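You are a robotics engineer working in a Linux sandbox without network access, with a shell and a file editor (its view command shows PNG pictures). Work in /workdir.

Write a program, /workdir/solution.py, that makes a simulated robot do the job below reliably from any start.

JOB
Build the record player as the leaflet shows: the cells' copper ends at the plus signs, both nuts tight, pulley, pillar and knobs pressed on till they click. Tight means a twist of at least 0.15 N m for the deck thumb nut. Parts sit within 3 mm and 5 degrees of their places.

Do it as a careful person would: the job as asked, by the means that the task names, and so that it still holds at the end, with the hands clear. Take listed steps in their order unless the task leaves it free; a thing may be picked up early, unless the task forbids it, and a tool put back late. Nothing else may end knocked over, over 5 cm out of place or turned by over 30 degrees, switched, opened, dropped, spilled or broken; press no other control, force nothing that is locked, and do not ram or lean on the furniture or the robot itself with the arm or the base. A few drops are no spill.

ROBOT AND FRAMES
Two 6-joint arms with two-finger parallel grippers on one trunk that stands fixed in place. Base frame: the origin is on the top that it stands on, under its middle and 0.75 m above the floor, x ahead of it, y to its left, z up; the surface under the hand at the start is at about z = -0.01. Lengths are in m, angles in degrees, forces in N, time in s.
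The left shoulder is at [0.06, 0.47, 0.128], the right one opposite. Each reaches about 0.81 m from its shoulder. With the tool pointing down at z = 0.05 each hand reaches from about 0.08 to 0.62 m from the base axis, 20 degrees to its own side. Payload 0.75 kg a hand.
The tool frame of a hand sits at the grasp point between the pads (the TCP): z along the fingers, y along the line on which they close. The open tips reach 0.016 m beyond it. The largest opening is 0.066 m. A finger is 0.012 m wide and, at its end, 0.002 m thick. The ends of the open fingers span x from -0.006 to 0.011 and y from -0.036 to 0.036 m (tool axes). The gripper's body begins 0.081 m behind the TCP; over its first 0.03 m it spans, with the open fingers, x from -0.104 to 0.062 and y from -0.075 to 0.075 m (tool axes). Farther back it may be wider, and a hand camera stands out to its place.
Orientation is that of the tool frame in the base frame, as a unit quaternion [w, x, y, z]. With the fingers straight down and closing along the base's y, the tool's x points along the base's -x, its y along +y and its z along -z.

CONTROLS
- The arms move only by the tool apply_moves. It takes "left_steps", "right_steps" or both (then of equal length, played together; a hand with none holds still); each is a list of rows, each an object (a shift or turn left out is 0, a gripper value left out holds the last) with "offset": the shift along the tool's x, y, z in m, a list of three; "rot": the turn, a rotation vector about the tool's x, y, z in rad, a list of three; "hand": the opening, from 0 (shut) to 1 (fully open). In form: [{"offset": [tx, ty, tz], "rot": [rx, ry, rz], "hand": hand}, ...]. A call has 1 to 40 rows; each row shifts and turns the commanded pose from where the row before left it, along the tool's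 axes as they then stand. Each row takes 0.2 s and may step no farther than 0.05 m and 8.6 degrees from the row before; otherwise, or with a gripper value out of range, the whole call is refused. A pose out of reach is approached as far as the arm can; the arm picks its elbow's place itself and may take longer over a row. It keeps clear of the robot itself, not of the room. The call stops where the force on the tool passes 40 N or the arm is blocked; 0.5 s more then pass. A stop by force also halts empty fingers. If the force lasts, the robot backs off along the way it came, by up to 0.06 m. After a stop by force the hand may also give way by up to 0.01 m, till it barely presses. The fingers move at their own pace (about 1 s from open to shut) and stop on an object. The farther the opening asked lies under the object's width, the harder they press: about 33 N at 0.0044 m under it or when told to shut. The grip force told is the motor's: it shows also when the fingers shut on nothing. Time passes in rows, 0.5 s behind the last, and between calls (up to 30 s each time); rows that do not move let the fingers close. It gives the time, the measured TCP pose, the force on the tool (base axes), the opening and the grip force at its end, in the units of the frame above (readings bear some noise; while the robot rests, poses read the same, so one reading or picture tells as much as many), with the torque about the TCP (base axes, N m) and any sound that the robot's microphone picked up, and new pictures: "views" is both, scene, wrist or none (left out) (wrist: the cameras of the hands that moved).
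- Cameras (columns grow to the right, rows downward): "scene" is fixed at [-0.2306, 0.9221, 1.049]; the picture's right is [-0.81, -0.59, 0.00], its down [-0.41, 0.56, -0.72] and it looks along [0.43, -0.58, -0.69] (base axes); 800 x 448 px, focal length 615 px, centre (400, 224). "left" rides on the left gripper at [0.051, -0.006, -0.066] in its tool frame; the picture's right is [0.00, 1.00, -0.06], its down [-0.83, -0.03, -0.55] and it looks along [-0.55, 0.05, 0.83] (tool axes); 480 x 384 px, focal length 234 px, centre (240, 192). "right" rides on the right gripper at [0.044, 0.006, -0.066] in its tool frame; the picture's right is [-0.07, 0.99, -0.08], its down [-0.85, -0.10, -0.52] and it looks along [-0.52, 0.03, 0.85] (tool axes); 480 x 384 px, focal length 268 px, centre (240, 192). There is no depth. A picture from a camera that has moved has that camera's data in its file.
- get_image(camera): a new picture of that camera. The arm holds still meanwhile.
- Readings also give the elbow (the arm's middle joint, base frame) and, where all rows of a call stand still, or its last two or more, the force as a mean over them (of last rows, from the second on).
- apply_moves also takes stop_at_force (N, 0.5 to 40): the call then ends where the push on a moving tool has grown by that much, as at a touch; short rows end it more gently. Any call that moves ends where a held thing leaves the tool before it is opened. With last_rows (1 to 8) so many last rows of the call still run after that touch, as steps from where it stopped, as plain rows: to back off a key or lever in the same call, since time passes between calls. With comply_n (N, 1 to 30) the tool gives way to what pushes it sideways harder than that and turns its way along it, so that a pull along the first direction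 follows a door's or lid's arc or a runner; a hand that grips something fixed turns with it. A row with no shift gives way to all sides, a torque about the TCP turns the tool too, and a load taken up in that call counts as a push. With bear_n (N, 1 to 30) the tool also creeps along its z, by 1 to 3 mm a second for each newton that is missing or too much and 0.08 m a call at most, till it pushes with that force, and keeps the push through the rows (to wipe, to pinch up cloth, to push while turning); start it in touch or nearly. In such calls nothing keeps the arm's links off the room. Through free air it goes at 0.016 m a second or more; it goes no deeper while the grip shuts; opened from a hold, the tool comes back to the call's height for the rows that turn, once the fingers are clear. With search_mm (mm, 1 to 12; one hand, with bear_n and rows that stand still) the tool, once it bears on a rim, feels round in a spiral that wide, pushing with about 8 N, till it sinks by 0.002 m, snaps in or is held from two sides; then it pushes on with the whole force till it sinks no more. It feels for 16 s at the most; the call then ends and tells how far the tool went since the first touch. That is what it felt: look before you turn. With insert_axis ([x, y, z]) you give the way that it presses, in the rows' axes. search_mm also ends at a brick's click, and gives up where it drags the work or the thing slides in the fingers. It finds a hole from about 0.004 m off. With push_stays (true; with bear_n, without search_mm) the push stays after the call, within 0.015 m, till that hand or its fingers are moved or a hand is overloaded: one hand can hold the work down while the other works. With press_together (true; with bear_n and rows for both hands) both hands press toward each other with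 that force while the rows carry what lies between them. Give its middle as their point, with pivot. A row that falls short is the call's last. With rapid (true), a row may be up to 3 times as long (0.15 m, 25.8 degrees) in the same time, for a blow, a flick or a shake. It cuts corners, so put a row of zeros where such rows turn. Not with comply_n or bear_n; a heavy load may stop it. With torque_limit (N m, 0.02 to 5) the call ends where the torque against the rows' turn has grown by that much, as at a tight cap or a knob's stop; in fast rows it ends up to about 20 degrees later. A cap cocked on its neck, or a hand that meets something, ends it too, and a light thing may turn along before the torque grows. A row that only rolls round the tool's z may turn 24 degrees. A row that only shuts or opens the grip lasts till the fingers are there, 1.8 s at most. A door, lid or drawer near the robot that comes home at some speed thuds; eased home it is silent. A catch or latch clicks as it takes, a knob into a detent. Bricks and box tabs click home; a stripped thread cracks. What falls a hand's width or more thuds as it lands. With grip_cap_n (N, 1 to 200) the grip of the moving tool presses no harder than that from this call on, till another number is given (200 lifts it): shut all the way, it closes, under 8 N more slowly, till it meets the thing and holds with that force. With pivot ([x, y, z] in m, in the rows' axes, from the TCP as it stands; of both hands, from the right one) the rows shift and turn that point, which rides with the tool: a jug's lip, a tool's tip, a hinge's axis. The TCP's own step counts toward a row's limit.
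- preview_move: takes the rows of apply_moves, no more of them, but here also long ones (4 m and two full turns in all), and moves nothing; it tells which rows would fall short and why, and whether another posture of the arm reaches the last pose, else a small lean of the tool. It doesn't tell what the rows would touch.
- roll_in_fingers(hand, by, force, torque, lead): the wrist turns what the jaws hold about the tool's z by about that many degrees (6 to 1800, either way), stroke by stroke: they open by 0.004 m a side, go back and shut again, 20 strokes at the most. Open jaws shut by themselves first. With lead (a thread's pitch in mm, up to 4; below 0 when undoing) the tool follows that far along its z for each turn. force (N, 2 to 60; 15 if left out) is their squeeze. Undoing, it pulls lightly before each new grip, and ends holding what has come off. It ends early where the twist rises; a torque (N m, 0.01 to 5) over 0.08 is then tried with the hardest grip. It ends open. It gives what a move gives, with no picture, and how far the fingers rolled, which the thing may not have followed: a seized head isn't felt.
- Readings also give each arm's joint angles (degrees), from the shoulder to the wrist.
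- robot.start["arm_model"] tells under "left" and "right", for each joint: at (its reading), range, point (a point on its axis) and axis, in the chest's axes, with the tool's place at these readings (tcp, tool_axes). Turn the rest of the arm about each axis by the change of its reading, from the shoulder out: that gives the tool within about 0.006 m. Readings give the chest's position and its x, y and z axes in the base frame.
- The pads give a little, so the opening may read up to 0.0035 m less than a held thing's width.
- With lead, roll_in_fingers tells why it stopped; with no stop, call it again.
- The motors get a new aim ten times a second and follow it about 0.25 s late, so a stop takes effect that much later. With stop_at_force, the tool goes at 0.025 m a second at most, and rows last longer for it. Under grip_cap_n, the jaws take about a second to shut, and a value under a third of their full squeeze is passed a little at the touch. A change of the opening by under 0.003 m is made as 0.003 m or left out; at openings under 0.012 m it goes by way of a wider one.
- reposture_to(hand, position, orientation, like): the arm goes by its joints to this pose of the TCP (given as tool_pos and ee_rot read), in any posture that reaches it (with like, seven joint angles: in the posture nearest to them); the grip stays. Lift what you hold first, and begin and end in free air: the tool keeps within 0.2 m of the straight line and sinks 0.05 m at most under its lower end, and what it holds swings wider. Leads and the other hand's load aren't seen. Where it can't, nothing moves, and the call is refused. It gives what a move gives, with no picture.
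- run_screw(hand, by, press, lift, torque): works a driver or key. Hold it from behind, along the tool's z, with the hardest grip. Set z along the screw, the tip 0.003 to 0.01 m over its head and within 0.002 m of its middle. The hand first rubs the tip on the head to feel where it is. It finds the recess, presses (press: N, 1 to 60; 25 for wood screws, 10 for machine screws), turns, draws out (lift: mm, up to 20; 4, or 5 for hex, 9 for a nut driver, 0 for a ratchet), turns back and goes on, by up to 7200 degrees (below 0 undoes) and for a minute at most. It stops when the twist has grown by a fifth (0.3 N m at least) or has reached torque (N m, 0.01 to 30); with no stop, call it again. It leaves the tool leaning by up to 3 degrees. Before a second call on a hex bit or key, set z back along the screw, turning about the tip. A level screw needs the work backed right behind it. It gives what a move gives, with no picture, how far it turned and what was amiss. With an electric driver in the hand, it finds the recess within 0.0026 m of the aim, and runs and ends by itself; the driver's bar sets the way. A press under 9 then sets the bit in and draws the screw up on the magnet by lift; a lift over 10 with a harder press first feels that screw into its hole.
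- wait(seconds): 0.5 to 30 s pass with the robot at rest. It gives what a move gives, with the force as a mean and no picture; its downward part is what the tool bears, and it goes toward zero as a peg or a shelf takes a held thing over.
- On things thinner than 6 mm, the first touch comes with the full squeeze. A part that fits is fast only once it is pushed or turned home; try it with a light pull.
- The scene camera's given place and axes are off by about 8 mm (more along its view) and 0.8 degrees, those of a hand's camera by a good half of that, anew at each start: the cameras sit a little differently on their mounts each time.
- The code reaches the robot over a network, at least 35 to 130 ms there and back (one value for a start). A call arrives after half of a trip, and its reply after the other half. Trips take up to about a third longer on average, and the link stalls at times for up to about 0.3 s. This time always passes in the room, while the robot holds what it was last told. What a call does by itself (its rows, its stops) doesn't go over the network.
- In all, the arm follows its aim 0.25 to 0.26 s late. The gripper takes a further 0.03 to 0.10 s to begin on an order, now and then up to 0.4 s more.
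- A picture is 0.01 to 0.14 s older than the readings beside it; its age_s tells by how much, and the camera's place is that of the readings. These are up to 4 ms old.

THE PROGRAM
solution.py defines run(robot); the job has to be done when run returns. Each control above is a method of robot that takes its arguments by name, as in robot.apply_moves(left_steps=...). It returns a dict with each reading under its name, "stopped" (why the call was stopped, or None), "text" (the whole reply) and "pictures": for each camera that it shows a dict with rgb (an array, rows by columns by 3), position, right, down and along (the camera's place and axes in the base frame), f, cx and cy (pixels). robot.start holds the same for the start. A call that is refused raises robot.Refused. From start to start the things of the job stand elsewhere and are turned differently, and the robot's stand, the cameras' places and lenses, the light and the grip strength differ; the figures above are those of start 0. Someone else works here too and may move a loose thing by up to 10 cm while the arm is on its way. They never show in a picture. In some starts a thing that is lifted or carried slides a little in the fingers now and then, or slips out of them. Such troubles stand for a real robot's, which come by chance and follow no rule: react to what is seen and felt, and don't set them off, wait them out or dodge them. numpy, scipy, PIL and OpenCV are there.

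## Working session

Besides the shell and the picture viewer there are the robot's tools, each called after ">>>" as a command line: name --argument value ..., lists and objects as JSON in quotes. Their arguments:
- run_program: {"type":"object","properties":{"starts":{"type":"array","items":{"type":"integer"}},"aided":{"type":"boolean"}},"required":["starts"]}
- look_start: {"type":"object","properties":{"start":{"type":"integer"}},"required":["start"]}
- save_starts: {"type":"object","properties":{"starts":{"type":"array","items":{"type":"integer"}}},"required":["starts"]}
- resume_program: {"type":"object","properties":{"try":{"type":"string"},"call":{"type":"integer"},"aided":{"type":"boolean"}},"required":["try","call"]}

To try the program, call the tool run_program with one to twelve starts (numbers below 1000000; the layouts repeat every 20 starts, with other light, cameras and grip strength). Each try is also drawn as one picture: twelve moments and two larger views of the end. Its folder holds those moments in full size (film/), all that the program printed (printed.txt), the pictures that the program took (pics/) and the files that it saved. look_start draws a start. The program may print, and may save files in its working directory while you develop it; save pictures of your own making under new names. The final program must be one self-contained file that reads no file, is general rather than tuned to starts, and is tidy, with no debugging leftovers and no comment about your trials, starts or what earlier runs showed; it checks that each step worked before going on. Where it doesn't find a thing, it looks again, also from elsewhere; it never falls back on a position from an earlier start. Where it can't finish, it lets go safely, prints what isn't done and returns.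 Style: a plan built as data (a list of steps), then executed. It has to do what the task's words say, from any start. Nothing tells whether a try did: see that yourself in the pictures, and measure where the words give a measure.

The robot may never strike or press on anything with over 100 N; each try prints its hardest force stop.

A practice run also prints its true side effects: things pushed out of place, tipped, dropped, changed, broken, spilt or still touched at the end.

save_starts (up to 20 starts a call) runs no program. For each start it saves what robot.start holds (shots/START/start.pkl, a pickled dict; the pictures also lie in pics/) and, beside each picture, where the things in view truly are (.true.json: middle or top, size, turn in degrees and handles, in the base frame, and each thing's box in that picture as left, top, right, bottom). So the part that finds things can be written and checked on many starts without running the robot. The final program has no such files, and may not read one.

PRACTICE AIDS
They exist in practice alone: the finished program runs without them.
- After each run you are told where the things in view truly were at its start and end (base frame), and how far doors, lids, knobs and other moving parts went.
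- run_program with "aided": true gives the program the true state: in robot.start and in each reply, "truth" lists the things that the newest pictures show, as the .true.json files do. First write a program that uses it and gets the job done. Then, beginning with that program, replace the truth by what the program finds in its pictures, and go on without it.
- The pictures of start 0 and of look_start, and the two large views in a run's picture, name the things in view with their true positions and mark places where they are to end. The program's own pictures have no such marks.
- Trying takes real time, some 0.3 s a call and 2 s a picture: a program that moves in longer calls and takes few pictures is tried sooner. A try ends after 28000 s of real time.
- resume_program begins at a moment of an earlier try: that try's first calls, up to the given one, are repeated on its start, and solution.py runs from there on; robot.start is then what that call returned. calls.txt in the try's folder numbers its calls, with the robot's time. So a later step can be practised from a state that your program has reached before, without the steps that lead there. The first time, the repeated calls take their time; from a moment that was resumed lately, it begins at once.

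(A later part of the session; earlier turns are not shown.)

```bash
cd /workdir && cat src/80_steps.py
```

```text
# ---------------------------------------------------------------------------
# The plan, and how its steps are carried out
# ---------------------------------------------------------------------------

LOOSE, SNUG, CLICK, THREAD = "loose", "snug", "click", "thread"


@dataclass(frozen=True)
class Step:
    what: str
    kind: Kind
    base: Kind                  # what it goes on
    seat: tuple                 # where its origin ends, in the base's frame (mm)
    depth: float                # how far it goes from its first touch to its seat (mm)
    fit: str
    axis: tuple = (0, 0, 1)     # the part's z in the base's frame
    out: tuple = (0, 0, 1)      # the side from which it comes


PLAN = [
    Step("speaker in its ring", SPEAKER, CASE, (*SPEAKER_AXIS, FLOOR), 6, LOOSE),
    Step("motor in its ring", MOTOR, CASE, (*MOTOR_AXIS, FLOOR), 8, LOOSE),
    Step("first cell, copper end at the plus sign", CELL, CASE, (*HOLDERS[0], 23), 11, SNUG, (1, 0, 0)),
    Step("second cell, copper end at the plus sign", CELL, CASE, (*HOLDERS[1], 23), 11, SNUG, (1, 0, 0)),
    Step("deck over the studs", DECK, CASE, (0, 0, DECK_TOP), 16.5, LOOSE),
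    Step("first nut tight", NUT, DECK, (*STUDS[0], 0), 12.2, THREAD),
    Step("second nut tight", NUT, DECK, (*STUDS[1], 0), 12.2, THREAD),
    Step("pillar pressed in", PILLAR, DECK, (*PILLAR_AXIS, -10), 10, CLICK),
    Step("pulley pressed on", PULLEY, MOTOR, (0, 0, 44), 9, CLICK),
    Step("first knob pressed on", KNOB, DECK, (*KNOB_SHAFTS[0], 3), 9, CLICK),
    Step("second knob pressed on", KNOB, DECK, (*KNOB_SHAFTS[1], 3), 9, CLICK),
    Step("idler on its pin", IDLER, DECK, (*IDLER_AXIS, 5), 9.5, LOOSE),
    Step("platter on its boss", PLATTER, DECK, (*PLATTER_AXIS, 5.4), 10, LOOSE),
    Step("tone arm on the pillar and in its rest", TONE_ARM, DECK, (*PILLAR_AXIS, 16), 14, LOOSE),
    Step("counterweight on the tone arm", WEIGHT, TONE_ARM, (0, 16, TUBE_HEIGHT), 18.4, LOOSE, (0, 1, 0), (0, 1, 0)),
]

PITCH = 1.0 * MM        # of the studs' thread
TIGHT = 0.42            # a twist as read (N m), of which the wrist's friction takes about 0.1


def rolled(tool, roll):
    """The tool turned about the line from the wrist to the point between the pads."""
    return tool @ turned(np.eye(4), turn(unit(BETWEEN_PADS + WRIST_TO_TCP * EZ) * roll), BETWEEN_PADS)


class Builder(Handler):

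    def find_kit(self, plan):
        views = self.survey()
        self.scene = Scene(self.arms, views)
        self.scene.discover([step.kind for step in plan if step.kind is not DECK] + [STAND], views)

    def base(self, step):
        return next(part for part in self.scene.built if part.kind is step.base)

    def way_out(self, step):
        return self.base(step).pose[:3, :3] @ step.out

    def seats(self, step, part):
        """The poses at which the part may end."""
        seat = self.base(step).pose @ pose(np.multiply(step.seat, self.scene.unit), swing(EZ, step.axis))
        over = seat @ turned(np.eye(4), about(0, np.pi), part.shape.middle * EZ)
        return [seat, over] if step.kind.two_way else [seat]

    def near_seat(self, step, part):
        """Poses on the way into the seat, if the part is thought to be about there."""
        poses = [shifted(self.seats(step, part)[0], rise * MM * self.way_out(step))
                 for rise in np.arange(0, step.depth, 3.5)]
        return poses if norm(apply(poses[0], part.shape.middle) - part.middle) < 0.04 else []

    def rise(self, step, part):
        """How far the part stands out of its seat; None unless it is squarely on its way in."""
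        seat, out = max(self.seats(step, part), key=lambda seat: seat[:3, 2] @ part.pose[:3, 2]), self.way_out(step)
        if part.kind.is_round:
            seat = pose(seat[:3, 3], swing(part.pose[:3, 2], seat[:3, 2]) @ part.pose[:3, :3])
        offsets = apply(part.pose - seat, part.shape.edges[:, :3])
        along = offsets @ out
        square = norm(offsets - np.outer(along, out)).max() < 5 * MM and np.ptp(along) < 5 * MM
        return along.mean() if square and -4 * MM < along.mean() < (step.depth - 1) * self.scene.unit else None

    def choose(self, step):
        scene = self.scene
        loose = [part for part in scene.parts if part.kind is step.kind and part not in scene.built]
        loose = loose or scene.discover([step.kind], self.survey())
        if not loose:
            raise Trouble(f"no {step.kind.name} was found")
        return min(loose, key=lambda part: norm(part.middle - self.seats(step, part)[0][:3, 3]))

    def carry_out(self, step):
        """Look at the part and do what it needs next, till it is seen or felt to be home."""
        scene, part, troubles = self.scene, self.choose(step), 0
        finish = {LOOSE: self.push_home, SNUG: self.tamp, CLICK: self.tamp, THREAD: self.screw_down}[step.fit]
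        for _ in range(14):
            try:
                self.inspect(part, lambda: self.near_seat(step, part))
                rise = self.rise(step, part)
                if rise is None:
                    home = self.bring(step, part)
                else:
                    home = step.fit in (LOOSE, SNUG) and rise < 2 * MM or finish(step, part)
                if home:
                    part.pose = self.seats(step, part)[0]
                    scene.built.append(part)
                    return
            except Trouble as trouble:
                print(f"{step.what}: {trouble}; looking again")
                self.free_hands()
                self.inspect(scene.plate)
        raise Trouble(f"the {step.kind.name} would not go home")

    def bring(self, step, part):
        """Take the part one leg of its way: to its seat, or to a place for a new grip. Tells whether it clicked."""
        scene, leave = self.scene, (step.depth + 3) * MM * self.way_out(step)
        easy_lean = (10 if step.fit is THREAD else 25) * DEG
        costs = np.min([[grip_costs(scene, arm, part, seat, leave, easy_lean) for arm in self.arms]
                        for seat in self.seats(step, part)], 0)
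        askew = abs(wrap(4 * angle(part.pose[:3, 2], EZ))) / 4 > 7 * DEG
        arm, hold, grip, rest = route(scene, self.arms, part, costs, askew and step.kind is not CELL)
        self.pick(arm, part, hold, grip)
        if rest is not None:
            return self.put_down(arm, rest)
        self.insert(arm, step, self.best_turn(arm, self.seats(step, part), leave, easy_lean))
        return self.press(arm, step)

    def insert(self, arm, step, seat):
        """Bring the held part before its seat, line it up by sight and feel it in."""
        scene, base, out = self.scene, self.base(step), self.way_out(step)
        seat = inverse(base.pose) @ shifted(seat, step.depth * scene.unit * out)

        def mouth(gap=0.0):
            return shifted(base.pose @ seat @ inverse(arm.grip), gap * out)

        self.travel(arm, shifted(mouth(5 * MM), 0.03 * EZ))
        for spread in (None, 1.0 * MM, 1.4 * MM, 2.0 * MM):
            view = arm.picture()
            self.check_grip(arm, view)
            if not scene.sight(scene.plate, [view]) and step.kind not in (DECK, PLATTER) and not spread:
                raise Trouble("the case is not where it was")
            if base is not scene.plate:
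                scene.sight(base, [view])
            if spread:
                arm.slide(mouth(3 * MM), pace=0.4)
                if self.feel_in(arm, mouth(), -out, 0 if step.fit is SNUG else 2.5 * MM, spread):
                    return
            arm.slide(mouth(7 * MM), pace=0.4, rest=1)
        raise Trouble(f"the {step.kind.name} did not find its seat")

    def feel_in(self, arm, mouth, way, enough, spread):
        """Try the likeliest places round the mouth; tells whether the part sank in."""
        across = swing(EZ, way)[:, :2]
        spots = np.array(list(itertools.product(np.arange(-20, 21) * 0.25 * MM, repeat=2)))
        chance, drift = np.exp(-0.5 * (norm(spots) / spread) ** 2), np.zeros(2)
        for _ in range(8):
            spot = spots[chance.argmax()]
            line = shifted(mouth, across @ (spot - drift))
            arm.settle(shifted(line, -2.5 * MM * way), 2 * MM)
            arm.creep(line)
            landed = (arm.tool - mouth)[:3, 3] @ across
            arm.creep(shifted(line, (enough + 1.5 * MM) * way))
            if arm.advance(shifted(mouth, enough * way), way) <= 0:
                return True
            drift = np.clip(drift + 0.3 * (landed - spot), -1.5 * MM, 1.5 * MM)
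            for tried in (landed, (arm.tool - mouth)[:3, 3] @ across):
                chance *= 1 - 0.6 * np.exp(-2 * (norm(spots - tried) / spread) ** 2)
        return False

    def bear_on(self, arm, goal, way, limit):
        """Push that way, as far as the goal or as hard as the limit; tells whether it clicked."""
        heard = arm.clicks
        with suppress(Resisted):
            arm.advance(goal, way, limit)
        return arm.clicks > heard

    def press(self, arm, step):
        """Push the held part home and let go; tells whether a part that should click did."""
        way, part = -self.way_out(step), arm.held
        left = (apply(self.seats(step, part)[0], part.shape.middle) - apply(arm.tool @ arm.grip, part.shape.middle)) @ way
        clicked = self.bear_on(arm, shifted(arm.tool, (left + 5 * MM) * way), way,
                               FIRM if step.fit in (SNUG, CLICK) else TOUCH)
        self.let_go(arm)
        return clicked and step.fit is CLICK

    def grip_in_place(self, part, easy_lean):
        return cheapest_grip(self.arms, part, [grip_costs(self.scene, arm, part, part.pose, easy_lean=easy_lean * DEG)
                                               for arm in self.arms])

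    def push_home(self, step, part):
        arm, hold, grip = self.grip_in_place(part, 25)
        self.pick(arm, part, hold, grip)
        return self.press(arm, step)

    def tamp(self, step, part):
        """Press on the part with the shut fingertips; tells whether a part that should click did."""
        arm, hold, grip = self.grip_in_place(part, 8)
        self.hover(arm, part, hold, grip)
        tool = part.pose @ grip
        top = np.r_[part.middle[:2], apply(part.pose, part.shape.edges[:, :3])[:, 2].max()]
        tool = shifted(tool, top - apply(tool, (PAD_MIDDLE, 0, FINGERTIP)))
        arm.slide(shifted(tool, 12 * MM * EZ), pace=0.4)
        arm.shut_on(0)
        arm.slide(shifted(tool, 4 * MM * EZ), pace=0.4)
        arm.settle(shifted(tool, 2 * MM * EZ), np.multiply((1, 1, 3), MM))
        clicked = self.bear_on(arm, shifted(tool, -(step.depth + 3) * MM * EZ), -EZ, HARD)
        arm.slide(shifted(tool, HOVER * EZ), pace=0.4)
        return clicked and step.fit is CLICK

    def stroke(self, arm, centre):
        """Tool poses of the longest free clockwise turn with this point between the pads."""
        wrist, pads = apply(arm.tool, -WRIST_TO_TCP * EZ), apply(arm.tool, BETWEEN_PADS)
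        tool = shifted(turned(arm.tool, swing(pads - wrist, centre - wrist), pads), centre - pads)
        rolls = np.radians(np.arange(-160, 161, 20)) - arm.joints[5]
        tools = np.array([rolled(tool, roll) for roll in rolls])
        gaps = self.scene.clearance(tools, hand_spheres(arm, FULL_OPENING), []).min(1)
        nearest = abs(rolls).argmin()
        spans = ndimage.label(gaps >= min(gaps[nearest], 5 * MM))[0]
        return tools[spans == spans[nearest]]

    def screw_down(self, step, nut):
        """Spin the nut down with a light grip, stroke by stroke, and tighten it; tells whether it is tight."""
        arm, hold, grip = self.grip_in_place(nut, 4)
        width, lowest = hold.width * self.scene.unit, apply(self.seats(step, nut)[0], nut.shape.middle)[2]
        self.hover(arm, nut, hold, grip)
        arm.slide(shifted(nut.pose @ grip, 2 * MM * EZ), pace=0.4)
        turns, tight = 0.0, False
        while turns < 12 and not tight:
            path = arm.joints_for(self.stroke(arm, nut.middle + MM * EZ))
            arm.follow(path[path[:, 5] < max(arm.joints[5], path[0, 5] + DEG)][::-1], rapid=True, rest=1)
            self.follow_up(arm, nut)
            tools = self.stroke(arm, nut.middle)
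            arm.settle(tools[0], 1.5 * MM)
            if not arm.shut_on(width, 12):
                raise Trouble("the fingers missed the nut")
            sink = np.clip(nut.middle[2] - lowest, 0, PITCH * len(tools) / 18)
            tools[:, 2, 3] -= np.linspace(0, sink, len(tools))
            try:
                arm.follow(arm.joints_for(tools), rapid=True, torque_limit=0.1)
            except Resisted:
                tight = self.tighten(arm, width)
            nut.pose, turns = shifted(nut.pose, -sink * EZ), turns + len(tools) / 18
            arm.fingers(width + PLAY)
        arm.slide(shifted(arm.tool, HOVER * EZ), pace=0.4)
        self.inspect(self.scene.plate)
        return tight and nut.middle[2] < lowest + 3 * MM

    def tighten(self, arm, width):
        """Turn on in small steps with the full grip; tells whether the twist came up to tight."""
        arm.shut_on(width)
        for _ in range(20):
            if arm.twist > TIGHT:
                return True
            arm.send([arm.chain.joints(rolled(arm.chain.tool(arm.aim), 1.5 * DEG))])
        return False


def run(robot):
    builder, left = Builder(robot), list(PLAN)
    try:
        builder.find_kit(PLAN)
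        while left:
            builder.carry_out(left[0])
            print("Done:", left.pop(0).what)
    except Trouble as trouble:
        print(f"Gave up: {trouble}. Not done:", "; ".join(step.what for step in left))
    with suppress(Trouble):
        builder.free_hands()
    for arm in builder.arms:
        with suppress(Trouble):
            builder.park(arm)
```

```bash
cd /workdir && cat src/40_arm.py src/58_scene.py
```

```text
# ---------------------------------------------------------------------------
# The arms: kinematics, sag and friction, and moves
# ---------------------------------------------------------------------------

UPPER_ARM, UPPER_BEND, FOREARM, WRIST_TO_TCP = 0.30586, 0.19596, 0.3, 0.19977
LONGEST_REACH = 0.6035
JOINT_LOW = np.radians([-170, -100, 19, -120, 12, -171])
JOINT_HIGH = np.radians([170, 67, 160, 120, 123, 171])
STIFFNESS = np.array([70.0, 360, 340, 70, 70, 10])          # N m / rad
FRICTION = np.radians([0.24, 0.2, 0.3, 0.06, 0.07, 0.3])    # the lag of each unloaded joint
FRICTION_PER_LOAD = np.radians([0, 0.06, 0.06, 0, 0, 0])
WIGGLE = 0.65 * DEG         # a roll that makes the motors take up steps too small to be followed alone
TOUCH, FIRM, HARD = 7.0, 30.0, 37.0     # pushes as read (N), of which the joints' friction takes about 3
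FULL_OPENING = 0.066
FINGERTIP = 15.9 * MM       # along the tool's z
PAD_MIDDLE, PAD_HALF = 3.7 * MM, 5.1 * MM       # along the tool's x
BETWEEN_PADS = np.array([PAD_MIDDLE, 0, FINGERTIP - 3 * MM])
DOWN = np.diag([-1.0, 1, -1])


def about(axis, angles):
    """Rotations about a coordinate axis, for an array of angles."""
    i, j = (axis + 1) % 3, (axis + 2) % 3
    out = np.zeros(np.shape(angles) + (3, 3))
    out[..., axis, axis] = 1
    out[..., i, i] = out[..., j, j] = np.cos(angles)
    out[..., j, i] = np.sin(angles)
    out[..., i, j] = -out[..., j, i]
    return out


def leaning(yaw, lean=0.0):
    """Tool axes with the fingers down, the camera looking along yaw and the tips swung that way by lean."""
    return about(2, yaw) @ about(1, -np.asarray(lean)) @ DOWN


class Chain:
    """The nominal kinematics of one arm; joints and poses may come in batches."""

    def __init__(self, shoulder):
        self.shoulder = np.array(shoulder, float)

    def links(self, joints):
        """A point on each joint's axis, the axes, and the tool's pose."""
        q = np.moveaxis(joints, -1, 0)
        waist = about(2, q[0])
        elbow = self.shoulder + UPPER_ARM * (waist @ about(1, q[1] + UPPER_BEND))[..., 2]
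        forearm = waist @ about(1, q[1] + q[2]) @ about(2, q[3])
        wrist = elbow + FOREARM * forearm[..., 2]
        tool = np.zeros(q.shape[1:] + (4, 4)) + np.eye(4)
        tool[..., :3, :3] = forearm @ about(1, q[4]) @ about(2, q[5])
        tool[..., :3, 3] = wrist + WRIST_TO_TCP * tool[..., :3, 2]
        shoulder = self.shoulder + 0 * elbow
        axes = waist[..., 2], waist[..., 1], waist[..., 1], forearm[..., 2], forearm[..., 1], tool[..., :3, 2]
        return np.stack([shoulder, shoulder, elbow, wrist, wrist, wrist], -2), np.stack(axes, -2), tool

    def tool(self, joints):
        return self.links(joints)[2]

    def jacobian(self, joints):
        points, axes, tool = self.links(joints)
        return np.c_[np.cross(axes, tool[:3, 3] - points), axes].T

    def gravity(self, joints, load=0.0):
        """The torque of the arm's own weight and of a load (kg) on each joint."""
        points, axes, tool = self.links(joints)
        shoulder, _, elbow, wrist = points[:4]
        torque = np.zeros(6)
        for kilos, centre, carried_by in ((0.8, shoulder + 0.68 * (elbow - shoulder), 2),
                                          (0.74, elbow + 0.63 * (wrist - elbow), 3),
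                                          (0.8, wrist + tool[:3, :3] @ (-0.012, 0, 0.085), 5), (load, tool[:3, 3], 5)):
            torque[:carried_by] += dot(np.cross(centre - points, -9.81 * kilos * EZ), axes)[:carried_by]
        return torque

    def joints(self, tool):
        """Joint angles for a tool pose; out of reach, the elbow comes out straighter than its limit."""
        x, y, z = np.moveaxis(tool[..., :3, 3] - WRIST_TO_TCP * tool[..., :3, 2] - self.shoulder, -1, 0)
        cosine = (x * x + y * y + z * z - UPPER_ARM ** 2 - FOREARM ** 2) / (2 * UPPER_ARM * FOREARM)
        bend = np.arccos(np.clip(cosine, -1, 1))
        lift = np.arctan2(np.hypot(x, y), z) - np.arctan2(FOREARM * np.sin(bend), UPPER_ARM + FOREARM * np.cos(bend))
        waist = np.arctan2(y, x)
        rest = np.swapaxes(about(2, waist) @ about(1, lift + bend), -1, -2) @ tool[..., :3, :3]
        return np.stack([waist, lift - UPPER_BEND, bend + UPPER_BEND,
                         np.arctan2(rest[..., 1, 2], rest[..., 0, 2]), np.arccos(np.clip(rest[..., 2, 2], -1, 1)),
                         np.arctan2(rest[..., 2, 1], -rest[..., 2, 0])], -1)


class Trouble(Exception):
    """A step did not go as planned; it may be tried again."""


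class Resisted(Trouble):
    """A move was stopped by force or torque."""


class Arm:
    """One arm. Joint angles are the motors' readings; poses are true ones, as far as the arm is calibrated."""

    def __init__(self, robot, name):
        self.robot, self.name = robot, name
        model = robot.start["arm_model"][name]
        self.chain = Chain(np.add(model["point"][1], (0, 0, robot.start["chest position"][2])))
        self.side = np.sign(self.chain.shoulder[1])
        self.zero_error = np.zeros(6)       # true joint angles minus their readings
        self.stand_error = self.wrist_error = np.eye(4)
        self.lag = np.zeros((2, 6))         # what the friction model misses, going down and going up
        self.held = self.hold = self.grip = None    # the part in the fingers, by what, and its pose in the tool frame
        self.clicks = 0
        self.read(robot.start)
        self.aim, self.sure_of_aim = self.joints - self.sag(self.joints), False
        shot = robot.start["pictures"][name]
        axes = Rotation.from_matrix(np.transpose([shot["right"], shot["down"], shot["along"]])).as_matrix()
        self.mount = inverse(self.tool) @ pose(shot["position"], axes)      # the camera in the tool frame

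    def call(self, control, **arguments):
        try:
            return getattr(self.robot, control)(**arguments)
        except self.robot.Refused as refusal:
            raise Trouble(f"{control} was refused: {refusal}") from None

    def read(self, reply):
        """Take in a reply; the finely given tool place sharpens the rounded joint angles."""
        value = {key[len(self.name) + 1:]: item for key, item in reply.items() if key.startswith(self.name + "_")}
        self.posture = value["joint angles"]
        rough = np.radians(np.delete(self.posture, 2)) * np.where((1, 0, 0, 1, 0, 1), -self.side, 1)
        tool = self.chain.tool(rough)
        rows = np.vstack([self.chain.jacobian(rough)[:3] / (0.08 * MM), np.eye(6) / (0.03 * DEG)])
        miss = np.r_[(value["tool_pos"] - tool[:3, 3]) / (0.08 * MM), np.zeros(6)]
        self.joints = rough + np.linalg.lstsq(rows, miss, rcond=None)[0]
        self.force = np.array(value.get("mean force", value["ft_force"]), float)
        self.torque = np.array(value["ft_torque"], float)
        self.opening, self.squeeze = value["grip_width"], value["grip_force"]

    @property
    def tool(self):
        return self.tool_at(self.joints)

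    @property
    def twist(self):
        """The torque with which the wrist turns clockwise."""
        return -self.torque @ self.tool[:3, 2]

    def tool_at(self, joints):
        return self.stand_error @ self.chain.tool(joints + self.zero_error) @ self.wrist_error

    def joints_for(self, tool):
        return self.chain.joints(inverse(self.stand_error) @ tool @ inverse(self.wrist_error)) - self.zero_error

    def reaches(self, tool):
        joints = self.joints_for(tool)
        return ((joints > JOINT_LOW) & (joints < JOINT_HIGH)).all(-1)

    def sag(self, joints):
        return self.chain.gravity(joints, self.held.kind.kilos if self.held else 0.0) / STIFFNESS

    def friction(self, joints):
        return FRICTION + FRICTION_PER_LOAD * abs(self.chain.gravity(joints))

    def lead(self, joints, way):
        """How far the aim must lie from these joint angles for each joint to arrive going that way."""
        return way * self.friction(joints) + abs(way) * np.where(way > 0, self.lag[1], self.lag[0]) - self.sag(joints)

    def send(self, aims, opening=None, rest=0, **options):
        """Lead the motors' aim through these joint angles, one row each unless a step is too long for that."""
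        rows, poses, widest = [], [self.chain.tool(self.aim)], (24 if "rapid" in options else 8) * DEG
        for aim in aims:
            step = to_twist(inverse(poses[-1]) @ self.chain.tool(aim))
            count = int(max(norm(step[:3]) / 0.045, norm(step[3:]) / widest, abs(aim - self.aim).max() / 0.5)) + 1
            poses += list(self.chain.tool(np.linspace(self.aim, aim, count + 1)[1:]))
            self.aim = np.array(aim)
        for before, after in zip(poses, poses[1:]):
            step = to_twist(inverse(before) @ after)
            rows.append({"offset": step[:3].tolist(), "rot": step[3:].tolist()})
        rows += [{} for _ in range(max(rest, not rows))]
        if opening is not None:
            rows[len(aims) // 3]["hand"] = float(np.clip(opening / FULL_OPENING, 0, 1))
        for first in range(0, len(rows), 40):
            reply = self.call("apply_moves", **{self.name + "_steps": rows[first:first + 40]}, **options)
            self.read(reply)
            self.clicks += any(line.startswith("heard") and ("snap" in line or "click" in line)
                               for line in reply["text"].splitlines())
            if reply["stopped"] or "out of reach" in reply["text"]:
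                self.aim, self.sure_of_aim = self.joints - self.sag(self.joints), False
                reason = reply["stopped"] or f"out of the {self.name} arm's reach"
                raise (Resisted if "force" in reason or "torque" in reason else Trouble)(reason)

    def confirm_aim(self):
        """Rows are relative, so after a stop the aim is set anew; the hand must be in free air."""
        if not self.sure_of_aim:
            tool = self.chain.tool(self.aim)
            quaternion = np.roll(Rotation.from_matrix(tool[:3, :3]).as_quat(), 1)
            self.read(self.call("reposture_to", hand=self.name, position=tool[:3, 3].tolist(),
                                orientation=quaternion.tolist(), like=list(self.posture)))
            self.sure_of_aim = True

    def aims_along(self, path):
        """Aims that lie ahead of these joint angles by the sag and the friction; and each joint's last run."""
        aims, before, run = [], self.joints, np.zeros(6)
        slack = 0.7 * self.friction(before)
        idle = np.clip(self.aim - before + self.sag(before), -slack, slack)
        for joints in path:
            step = (joints - before) * (abs(joints - before) > 0.025 * DEG)
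            run, before = np.where(step * run < 0, 0, run) + step, before + step
            aims.append(joints + self.lead(joints, np.sign(run)) + idle * (run == 0))
        return np.array(aims), run

    def follow(self, path, **options):
        """Move through free air along joint angles, and learn from where the arm comes to rest."""
        aims, run = self.aims_along(path)
        self.send(aims, **options)
        miss = np.clip(path[-1] - self.joints, -0.5 * DEG, 0.5 * DEG)
        self.lag[(run > 0).astype(int), range(6)] += 0.4 * miss * (abs(run) > 0.3 * DEG)
        self.lag = np.clip(self.lag, -0.6 * DEG, 0.6 * DEG)

    def nudge(self, aims, force):
        """Three small steps of the aim, with a force to push with on top."""
        push = force @ self.chain.jacobian(self.joints + self.zero_error)[:3] / STIFFNESS
        self.send(aims + push + np.outer((WIGGLE, -WIGGLE, 0), np.eye(6)[5]))

    def creep(self, tool, force=np.zeros(3)):
        """Make for a pose close by, which something may bar."""
        goal = np.clip(self.joints_for(tool), JOINT_LOW, JOINT_HIGH)
        self.nudge(self.aims_along(self.joints + np.outer((0.4, 0.8, 1.0), goal - self.joints))[0], force)

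    def settle(self, tool, tolerance):
        """Creep through free air till the tool is at the pose."""
        beyond = np.zeros(3)
        for _ in range(6):
            self.creep(shifted(tool, beyond))
            miss = (tool - self.tool)[:3, 3]
            if norm(miss / tolerance) < 1:
                break
            beyond += 0.5 * miss

    def advance(self, goal, way, limit=TOUCH):
        """Creep that way, yielding to the sides, till the goal is passed, the push reaches the limit or it clicks.

        Returns the distance that is left.
        """
        push, left, heard, stalled = 0.0, (goal - self.tool)[:3, 3] @ way, self.clicks, False
        while left > 0 and self.clicks == heard:
            if stalled:
                more = np.clip(0.8 * (limit + self.force @ way), 2.5, 7)
                self.nudge(self.aim, more * way)
                push += more
            else:
                push = max(push - 3, 0)
                self.creep(pose(self.tool[:3, 3] + 2.5 * MM * way, goal[:3, :3]), push * way)
            before, left = left, (goal - self.tool)[:3, 3] @ way
            stalled = before - left < 0.8 * MM
            if stalled and (-self.force @ way > limit or push > 1.5 * limit):
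                break
        return left

    def go(self, stations, pace=1.0, **options):
        """Move through joint angles at an even pace, easing in and out."""
        corners = [self.joints] + list(stations)
        fine = np.vstack([np.linspace(a, b, 12) for a, b in zip(corners, corners[1:])])
        tools = self.chain.tool(fine)
        turns = Rotation.from_matrix(np.swapaxes(tools[:-1, :3, :3], 1, 2) @ tools[1:, :3, :3]).magnitude()
        shifts = np.diff(tools[:, :3, 3], axis=0) * (1, 1, 2)
        length = np.r_[0, np.cumsum(np.maximum(norm(shifts) / 0.04, turns / (7 * DEG)) + 1e-9)] / pace
        speed = np.r_[0.4, np.ones(int(length[-1])), 0.6, 0.25, 0.08] if length[-1] > 0.1 else np.array([0.7, 0.3])
        marks = np.cumsum(speed) / speed.sum() * length[-1]
        self.follow(np.transpose([np.interp(marks, length, column) for column in fine.T]), **options)

    def slide(self, tool, **options):
        """Move in a straight line to a tool pose."""
        step = to_twist(inverse(self.tool) @ tool)
        shares = np.linspace(0, 1, 2 + int(norm(step[:3]) / 0.01))[1:]
        stations = [self.joints_for(self.tool @ from_twist(share * step)) for share in shares]
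        self.go(np.clip(stations, JOINT_LOW, JOINT_HIGH), **options)

    def fingers(self, opening):
        self.send([], opening=opening, rest=2)

    def shut_on(self, width, squeeze=200):
        """Shut the fingers; tells whether they hold something of this width."""
        self.send([], opening=0.0, rest=2, grip_cap_n=squeeze)
        if self.opening > width:
            self.send([], rest=3)
        return -4.5 * MM < self.opening - width < 2 * MM

    def picture(self):
        return HandView(self, self.call("get_image", camera=self.name)["pictures"][self.name])


class HandView(View):
    """A hand camera's picture, with the arm's readings at that moment."""

    def __init__(self, arm, shot):
        super().__init__(shot["rgb"], shot["f"], (shot["cx"], shot["cy"]), arm.mount)
        self.arm, self.joints, self.opening = arm, arm.joints, arm.opening
        self.place()

    def place(self):
        """Apply the arm's present calibration, and mask the fingers."""
        self.pose = self.arm.mount
        self.free = np.ones_like(self.free)
        for side, beam in itertools.product((1, -1), FINGER_BEAMS):
            corners = np.array([(x, side * (self.opening / 2 / MM + y), z)
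                                for z, *edges, thick in beam for x in edges for y in (0, thick)]) * MM
            cv2.fillConvexPoly(self.free, cv2.convexHull(np.rint(self.project(corners)).astype(np.int32)), 0)
        self.free = cv2.erode(self.free, np.ones((5, 5)), borderValue=0)
        self.tool = self.arm.tool_at(self.joints)
        self.pose = self.tool @ self.arm.mount


# Cross-sections of a finger's beams and bridge: z, from x, to x, thickness (mm, tool axes).
FINGER_BEAMS = (((15.9, -1.5, 8.8, 0.9), (-5.3, -4.9, 4.7, 8), (-35, -9.6, 0, 16.5), (-62, -15, -5, 19)),
                ((15.9, -1.5, 8.8, 0.9), (-5.3, 4.7, 14.1, 7.5), (-38, 13.5, 22.5, 17.5)),
                ((-38, 13.5, 22.5, 17.5), (-47, 20, 31, 20), (-60, 20, 31, 20)),
                ((-55, -14, 30, 20), (-70, -14, 24, 20)))
# ---------------------------------------------------------------------------
# The scene: what is known of the workplace
# ---------------------------------------------------------------------------

CROSS = np.c_[SQUARE, np.zeros(4)]
LEAST_SCORE = 0.27
OUTLINES = {CASE: (137, 97, RIM), DECK: (140, 100, 0), BOARD: (*BOARD_HALF, 0)}     # half sizes and height


def find_plate(kind, views, height, scales):
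    """The case, deck or board by its outline, which lies at this height; and its scale."""
    *half, top = OUTLINES[kind]
    found = []
    for (outline, scale), yaw in itertools.product(rectangles(views, height, half, scales, 2), (0, np.pi)):
        where = outline @ pose(-top * scale * MM * EZ, turn(yaw * EZ))
        near = nearest_views(views, apply(where, kind.build(Shape(scale)).edges[::10, :3]), 12)
        for reaches in ((10, 6), (5, 3), (3, 2)):
            fit = fit_shape(kind.build(Shape(scale)), near, where, trusting(where, 0.01, (0.01, 0.01, 0.05)), reaches,
                            slack=0.5 * MM)
            where, scale = fit.pose, scale * (1 + np.clip(fit.stretch, -0.03, 0.03) * (len(scales) > 1))
        found.append((fit.support, where, scale))
    support, where, scale = max(found, key=lambda option: option[0])
    if support < 0.33:
        raise Trouble(f"the {kind.name} was not found")
    return Thing(kind, kind.build(Shape(scale)), where), scale


def find_leaflet(points, case):
    """The leaflet's easel as a box behind the plane that holds most of the points above the case's height."""
    points = points[(points[:, 2] > case.pose[2, 3] + 0.07) & (norm(points - case.middle) < 0.5)]
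    if len(points) < 50:
        raise Trouble("the leaflet was not found")
    a, b, c = points[np.random.default_rng(0).integers(len(points), size=(3, 400))]
    normals = unit(np.cross(b - a, c - a))
    on_plane = (abs(points @ normals.T - dot(normals, a)) < 4 * MM) & (norm(normals) > 0.5)
    points = points[on_plane[:, on_plane.sum(0).argmax()]]
    normal = np.linalg.svd(points - points.mean(0), full_matrices=False)[2][2]
    normal *= np.sign(normal @ (case.middle - points[0]))
    across = unit(np.cross(EZ, normal))
    where = pose(points.mean(0), np.transpose([across, np.cross(normal, across), normal]))
    low, high = np.percentile(apply(inverse(where), points)[:, 0] / MM, (1, 99)) + (-40, 40)
    return Thing(None, Shape().solid(((low + high) / 2, 50, -100), ((high - low) / 2, 300, 100)), where)


def robot_body(arms):
    shape = Shape().solid((0, 0, 50), (52, 52, 60), is_round=True).solid((-15, 0, 400), (40, 40, 400), is_round=True)
    for x, y, _ in (arm.chain.shoulder / MM for arm in arms):
        shape.solid((x - 48, y, 5), (150, 102, 13)).solid((x, y, 120), (68, 68, 120), is_round=True)
    return Thing(None, shape, np.eye(4))


class Scene:
    """Built from a survey of the workplace, which also calibrates the arms."""

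    def __init__(self, arms, views):
        calibration = Calibration(arms, views)
        calibration.on_features()
        self.case, scale = find_plate(CASE, views, 0.05, (0.92, 0.96, 1.0, 1.04))
        foot = self.case.pose[2, 3]
        self.deck = find_plate(DECK, views, foot + 12 * MM, (scale,))[0]
        self.board = find_plate(BOARD, views, foot, (scale,))[0]
        plates = self.case, self.deck, self.board
        for reach in (5, 3, 2, 2):
            scale *= 1 + calibration.on_things(plates, reach)
            for plate in plates:
                plate.shape = plate.kind.build(Shape(scale))
        self.unit = scale * MM
        self.shapes = {kind: kind.build(Shape(scale, max(2.0, kind.mark[3] / 20))) for kind in KINDS}
        self.table = self.board.pose[2, 3] - BOARD_THICKNESS * self.unit
        self.fixtures = [self.board, find_leaflet(calibration.points(), self.case), robot_body(arms)]
        self.parts, self.built = [self.case, self.deck], [self.case]
        points = (GRID + self.ground(GRID)[..., None] * EZ)[::3, ::3].reshape(-1, 3)
        self.palette = Palette(views, points[abs(points[:, 2] - self.board.pose[2, 3]) < MM], points)
        self.clutter = abs(level_edges(views, self.ground(GRID)))

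    @property
    def plate(self):
        """What shows best where the player stands."""
        return self.deck if self.deck in self.built else self.case

    def move(self, thing, where):
        """Give a thing a new pose; all that is built goes with its plate."""
        change = where @ inverse(thing.pose)
        for part in self.built if thing is self.plate else [thing]:
            part.pose = change @ part.pose

    def ground(self, points):
        """The height of what lies under these points."""
        height = np.full(np.shape(points)[:-1], self.table)
        for thing, half, top in ((self.board, BOARD_HALF, 0), (self.case, (132, 92), FLOOR), (self.deck, (140, 100), 0)):
            inside = (abs(apply(inverse(thing.pose), points)[..., :2]) < np.multiply(half, self.unit)).all(-1)
            height = np.where(inside, np.maximum(height, thing.pose[2, 3] + top * self.unit), height)
        return height

    def floors(self, place, others):
        """The heights at which a part may rest at this place: on the ground, or on one of the large things."""
        floors = self.ground(place + CROSS * 8 * MM)
        below = place - np.outer(np.arange(0, 50, 2), MM * EZ)
        raised = any(other.kind in (CASE, DECK, PLATTER) and other.distance(below).min() < 0 for other in others)
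        return np.r_[floors, floors.max() + raised * np.array([5, 10, 15]) * self.unit]

    def around(self, point, *apart_from):
        """The things that may hide something at this point."""
        return [part for part in self.parts if part not in apart_from and part.distance(point[None])[0] < 0.05]

    def candidates(self, kind, views, allowed, count):
        """Scored poses at which the views may show a part of this kind."""
        found = []
        for place in likely_places(kind, self.unit / MM, views, self.palette, self.ground(GRID), allowed, count):
            others = self.around(place)
            clear = [view for view in views if not any(other.hides([place], view.pose[:3, 3])[0] for other in others)]
            near = nearest_views(clear, place + CROSS * kind.mark[3] * MM, 5)
            if near:
                floors = self.floors(place, others)
                found.append(recognise(kind, self.shapes[kind], near, self.palette, place, floors, others))
        return found

    def discover(self, wanted, views, near=(0, 0, 0), within=np.inf):
        """Add to the parts those of the wanted kinds that the views show; returns them."""
        points = GRID + (self.ground(GRID)[..., None] + 10 * MM) * EZ
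        allowed = norm((GRID - near)[..., :2]) < within
        for thing in self.fixtures + self.parts:
            allowed &= thing.kind is PLATTER or thing.distance(points) > 0
        options = [(score, Thing(kind, self.shapes[kind], where)) for kind in dict.fromkeys(wanted) for score, where in
                   self.candidates(kind, views, allowed, 3 + 2 * sum(other.paint == kind.paint for other in wanted))]
        wanted, found = list(wanted), []
        for score, thing in sorted(options, key=lambda option: -option[0]):
            skin = apply(thing.pose, thing.shape.skin[:, :3])
            apart = all(np.mean(part.distance(skin) < -1.5 * MM) < 0.08 and part.distance(thing.middle[None])[0] > 0
                        for part in self.parts if {part.kind, thing.kind} != {PILLAR, STAND})
            if score > LEAST_SCORE and thing.kind in wanted and apart:
                wanted.remove(thing.kind)
                found.append(thing)
                self.parts.append(thing)
        return found

    def measure(self, part, views, expected=()):
        """Refine the pose of a part from close views; tells whether it is still there."""
        others = self.around(part.middle, part)
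        if part.kind in OUTLINES:
            spin = np.radians([0.02, 0.02, 2] if part in self.built else 1.5)
            fit = max((fit_shape(part.shape, views, where, trusting(where, 3 * MM, spin), (12, 8, 5, 3, 2), others,
                                 0.5 * MM) for where in (part.pose, *expected)), key=lambda fit: fit.support)
            score, where = 0.7 * fit.support, fit.pose
        else:
            mark = apply(part.pose, np.multiply(part.kind.mark[:3], self.unit))
            score, where = recognise(part.kind, part.shape, views, self.palette, mark, self.floors(mark, others),
                                     others, expected)
        if score > LEAST_SCORE:
            self.move(part, where)
        return score > LEAST_SCORE

    def sight(self, thing, views):
        """Correct the pose of something built, as one hand sees it from close by; tells whether it shows."""
        arm, (height, tilt) = views[0].arm, (1.5, 0.02) if thing is self.plate else (0.2, 0.2)
        others = [other for other in self.around(arm.tool[:3, 3] - 0.03 * EZ) + self.built
                  if other not in (thing, arm.held)]
        if arm.held:
            others.append(Thing(None, arm.held.shape, views[0].tool @ arm.grip))
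        trust = trusting(thing.pose, np.multiply((1.5, 1.5, height), MM), np.radians([tilt, tilt, 0.3]))
        fit = fit_shape(thing.shape, views, thing.pose, trust, (7, 5, 3, 2), set(others), 0.3 * MM * (len(views) > 1))
        if fit.support > 0.25:
            self.move(thing, fit.pose)
        return fit.support > 0.25

    def find_again(self, part, views, near=(0, 0, 0), within=np.inf):
        """Give a part that has moved its new pose; tells whether the views show it."""
        known = self.parts
        self.parts = [other for other in known if other is not part]
        try:
            if part.kind in OUTLINES:
                height = part.pose[2, 3] + OUTLINES[part.kind][2] * self.unit
                found = find_plate(part.kind, views, height, (self.unit / MM,))[:1]
            else:
                found = self.discover([part.kind], views, near, within)
        except Trouble:
            found = []
        self.parts = known
        if found:
            self.move(part, found[0].pose)
        return bool(found)

    def clearance(self, tools, spheres, things):
        """The least gap between spheres that ride with each tool pose and the fixtures or these things."""
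        centres = spheres[:, :3] @ np.swapaxes(tools[:, :3, :3], 1, 2) + tools[:, None, :3, 3]
        gap = centres[..., 2] - self.table
        for thing in self.fixtures + things:
            gap = np.minimum(gap, thing.distance(centres))
        return gap - spheres[:, 3]
```

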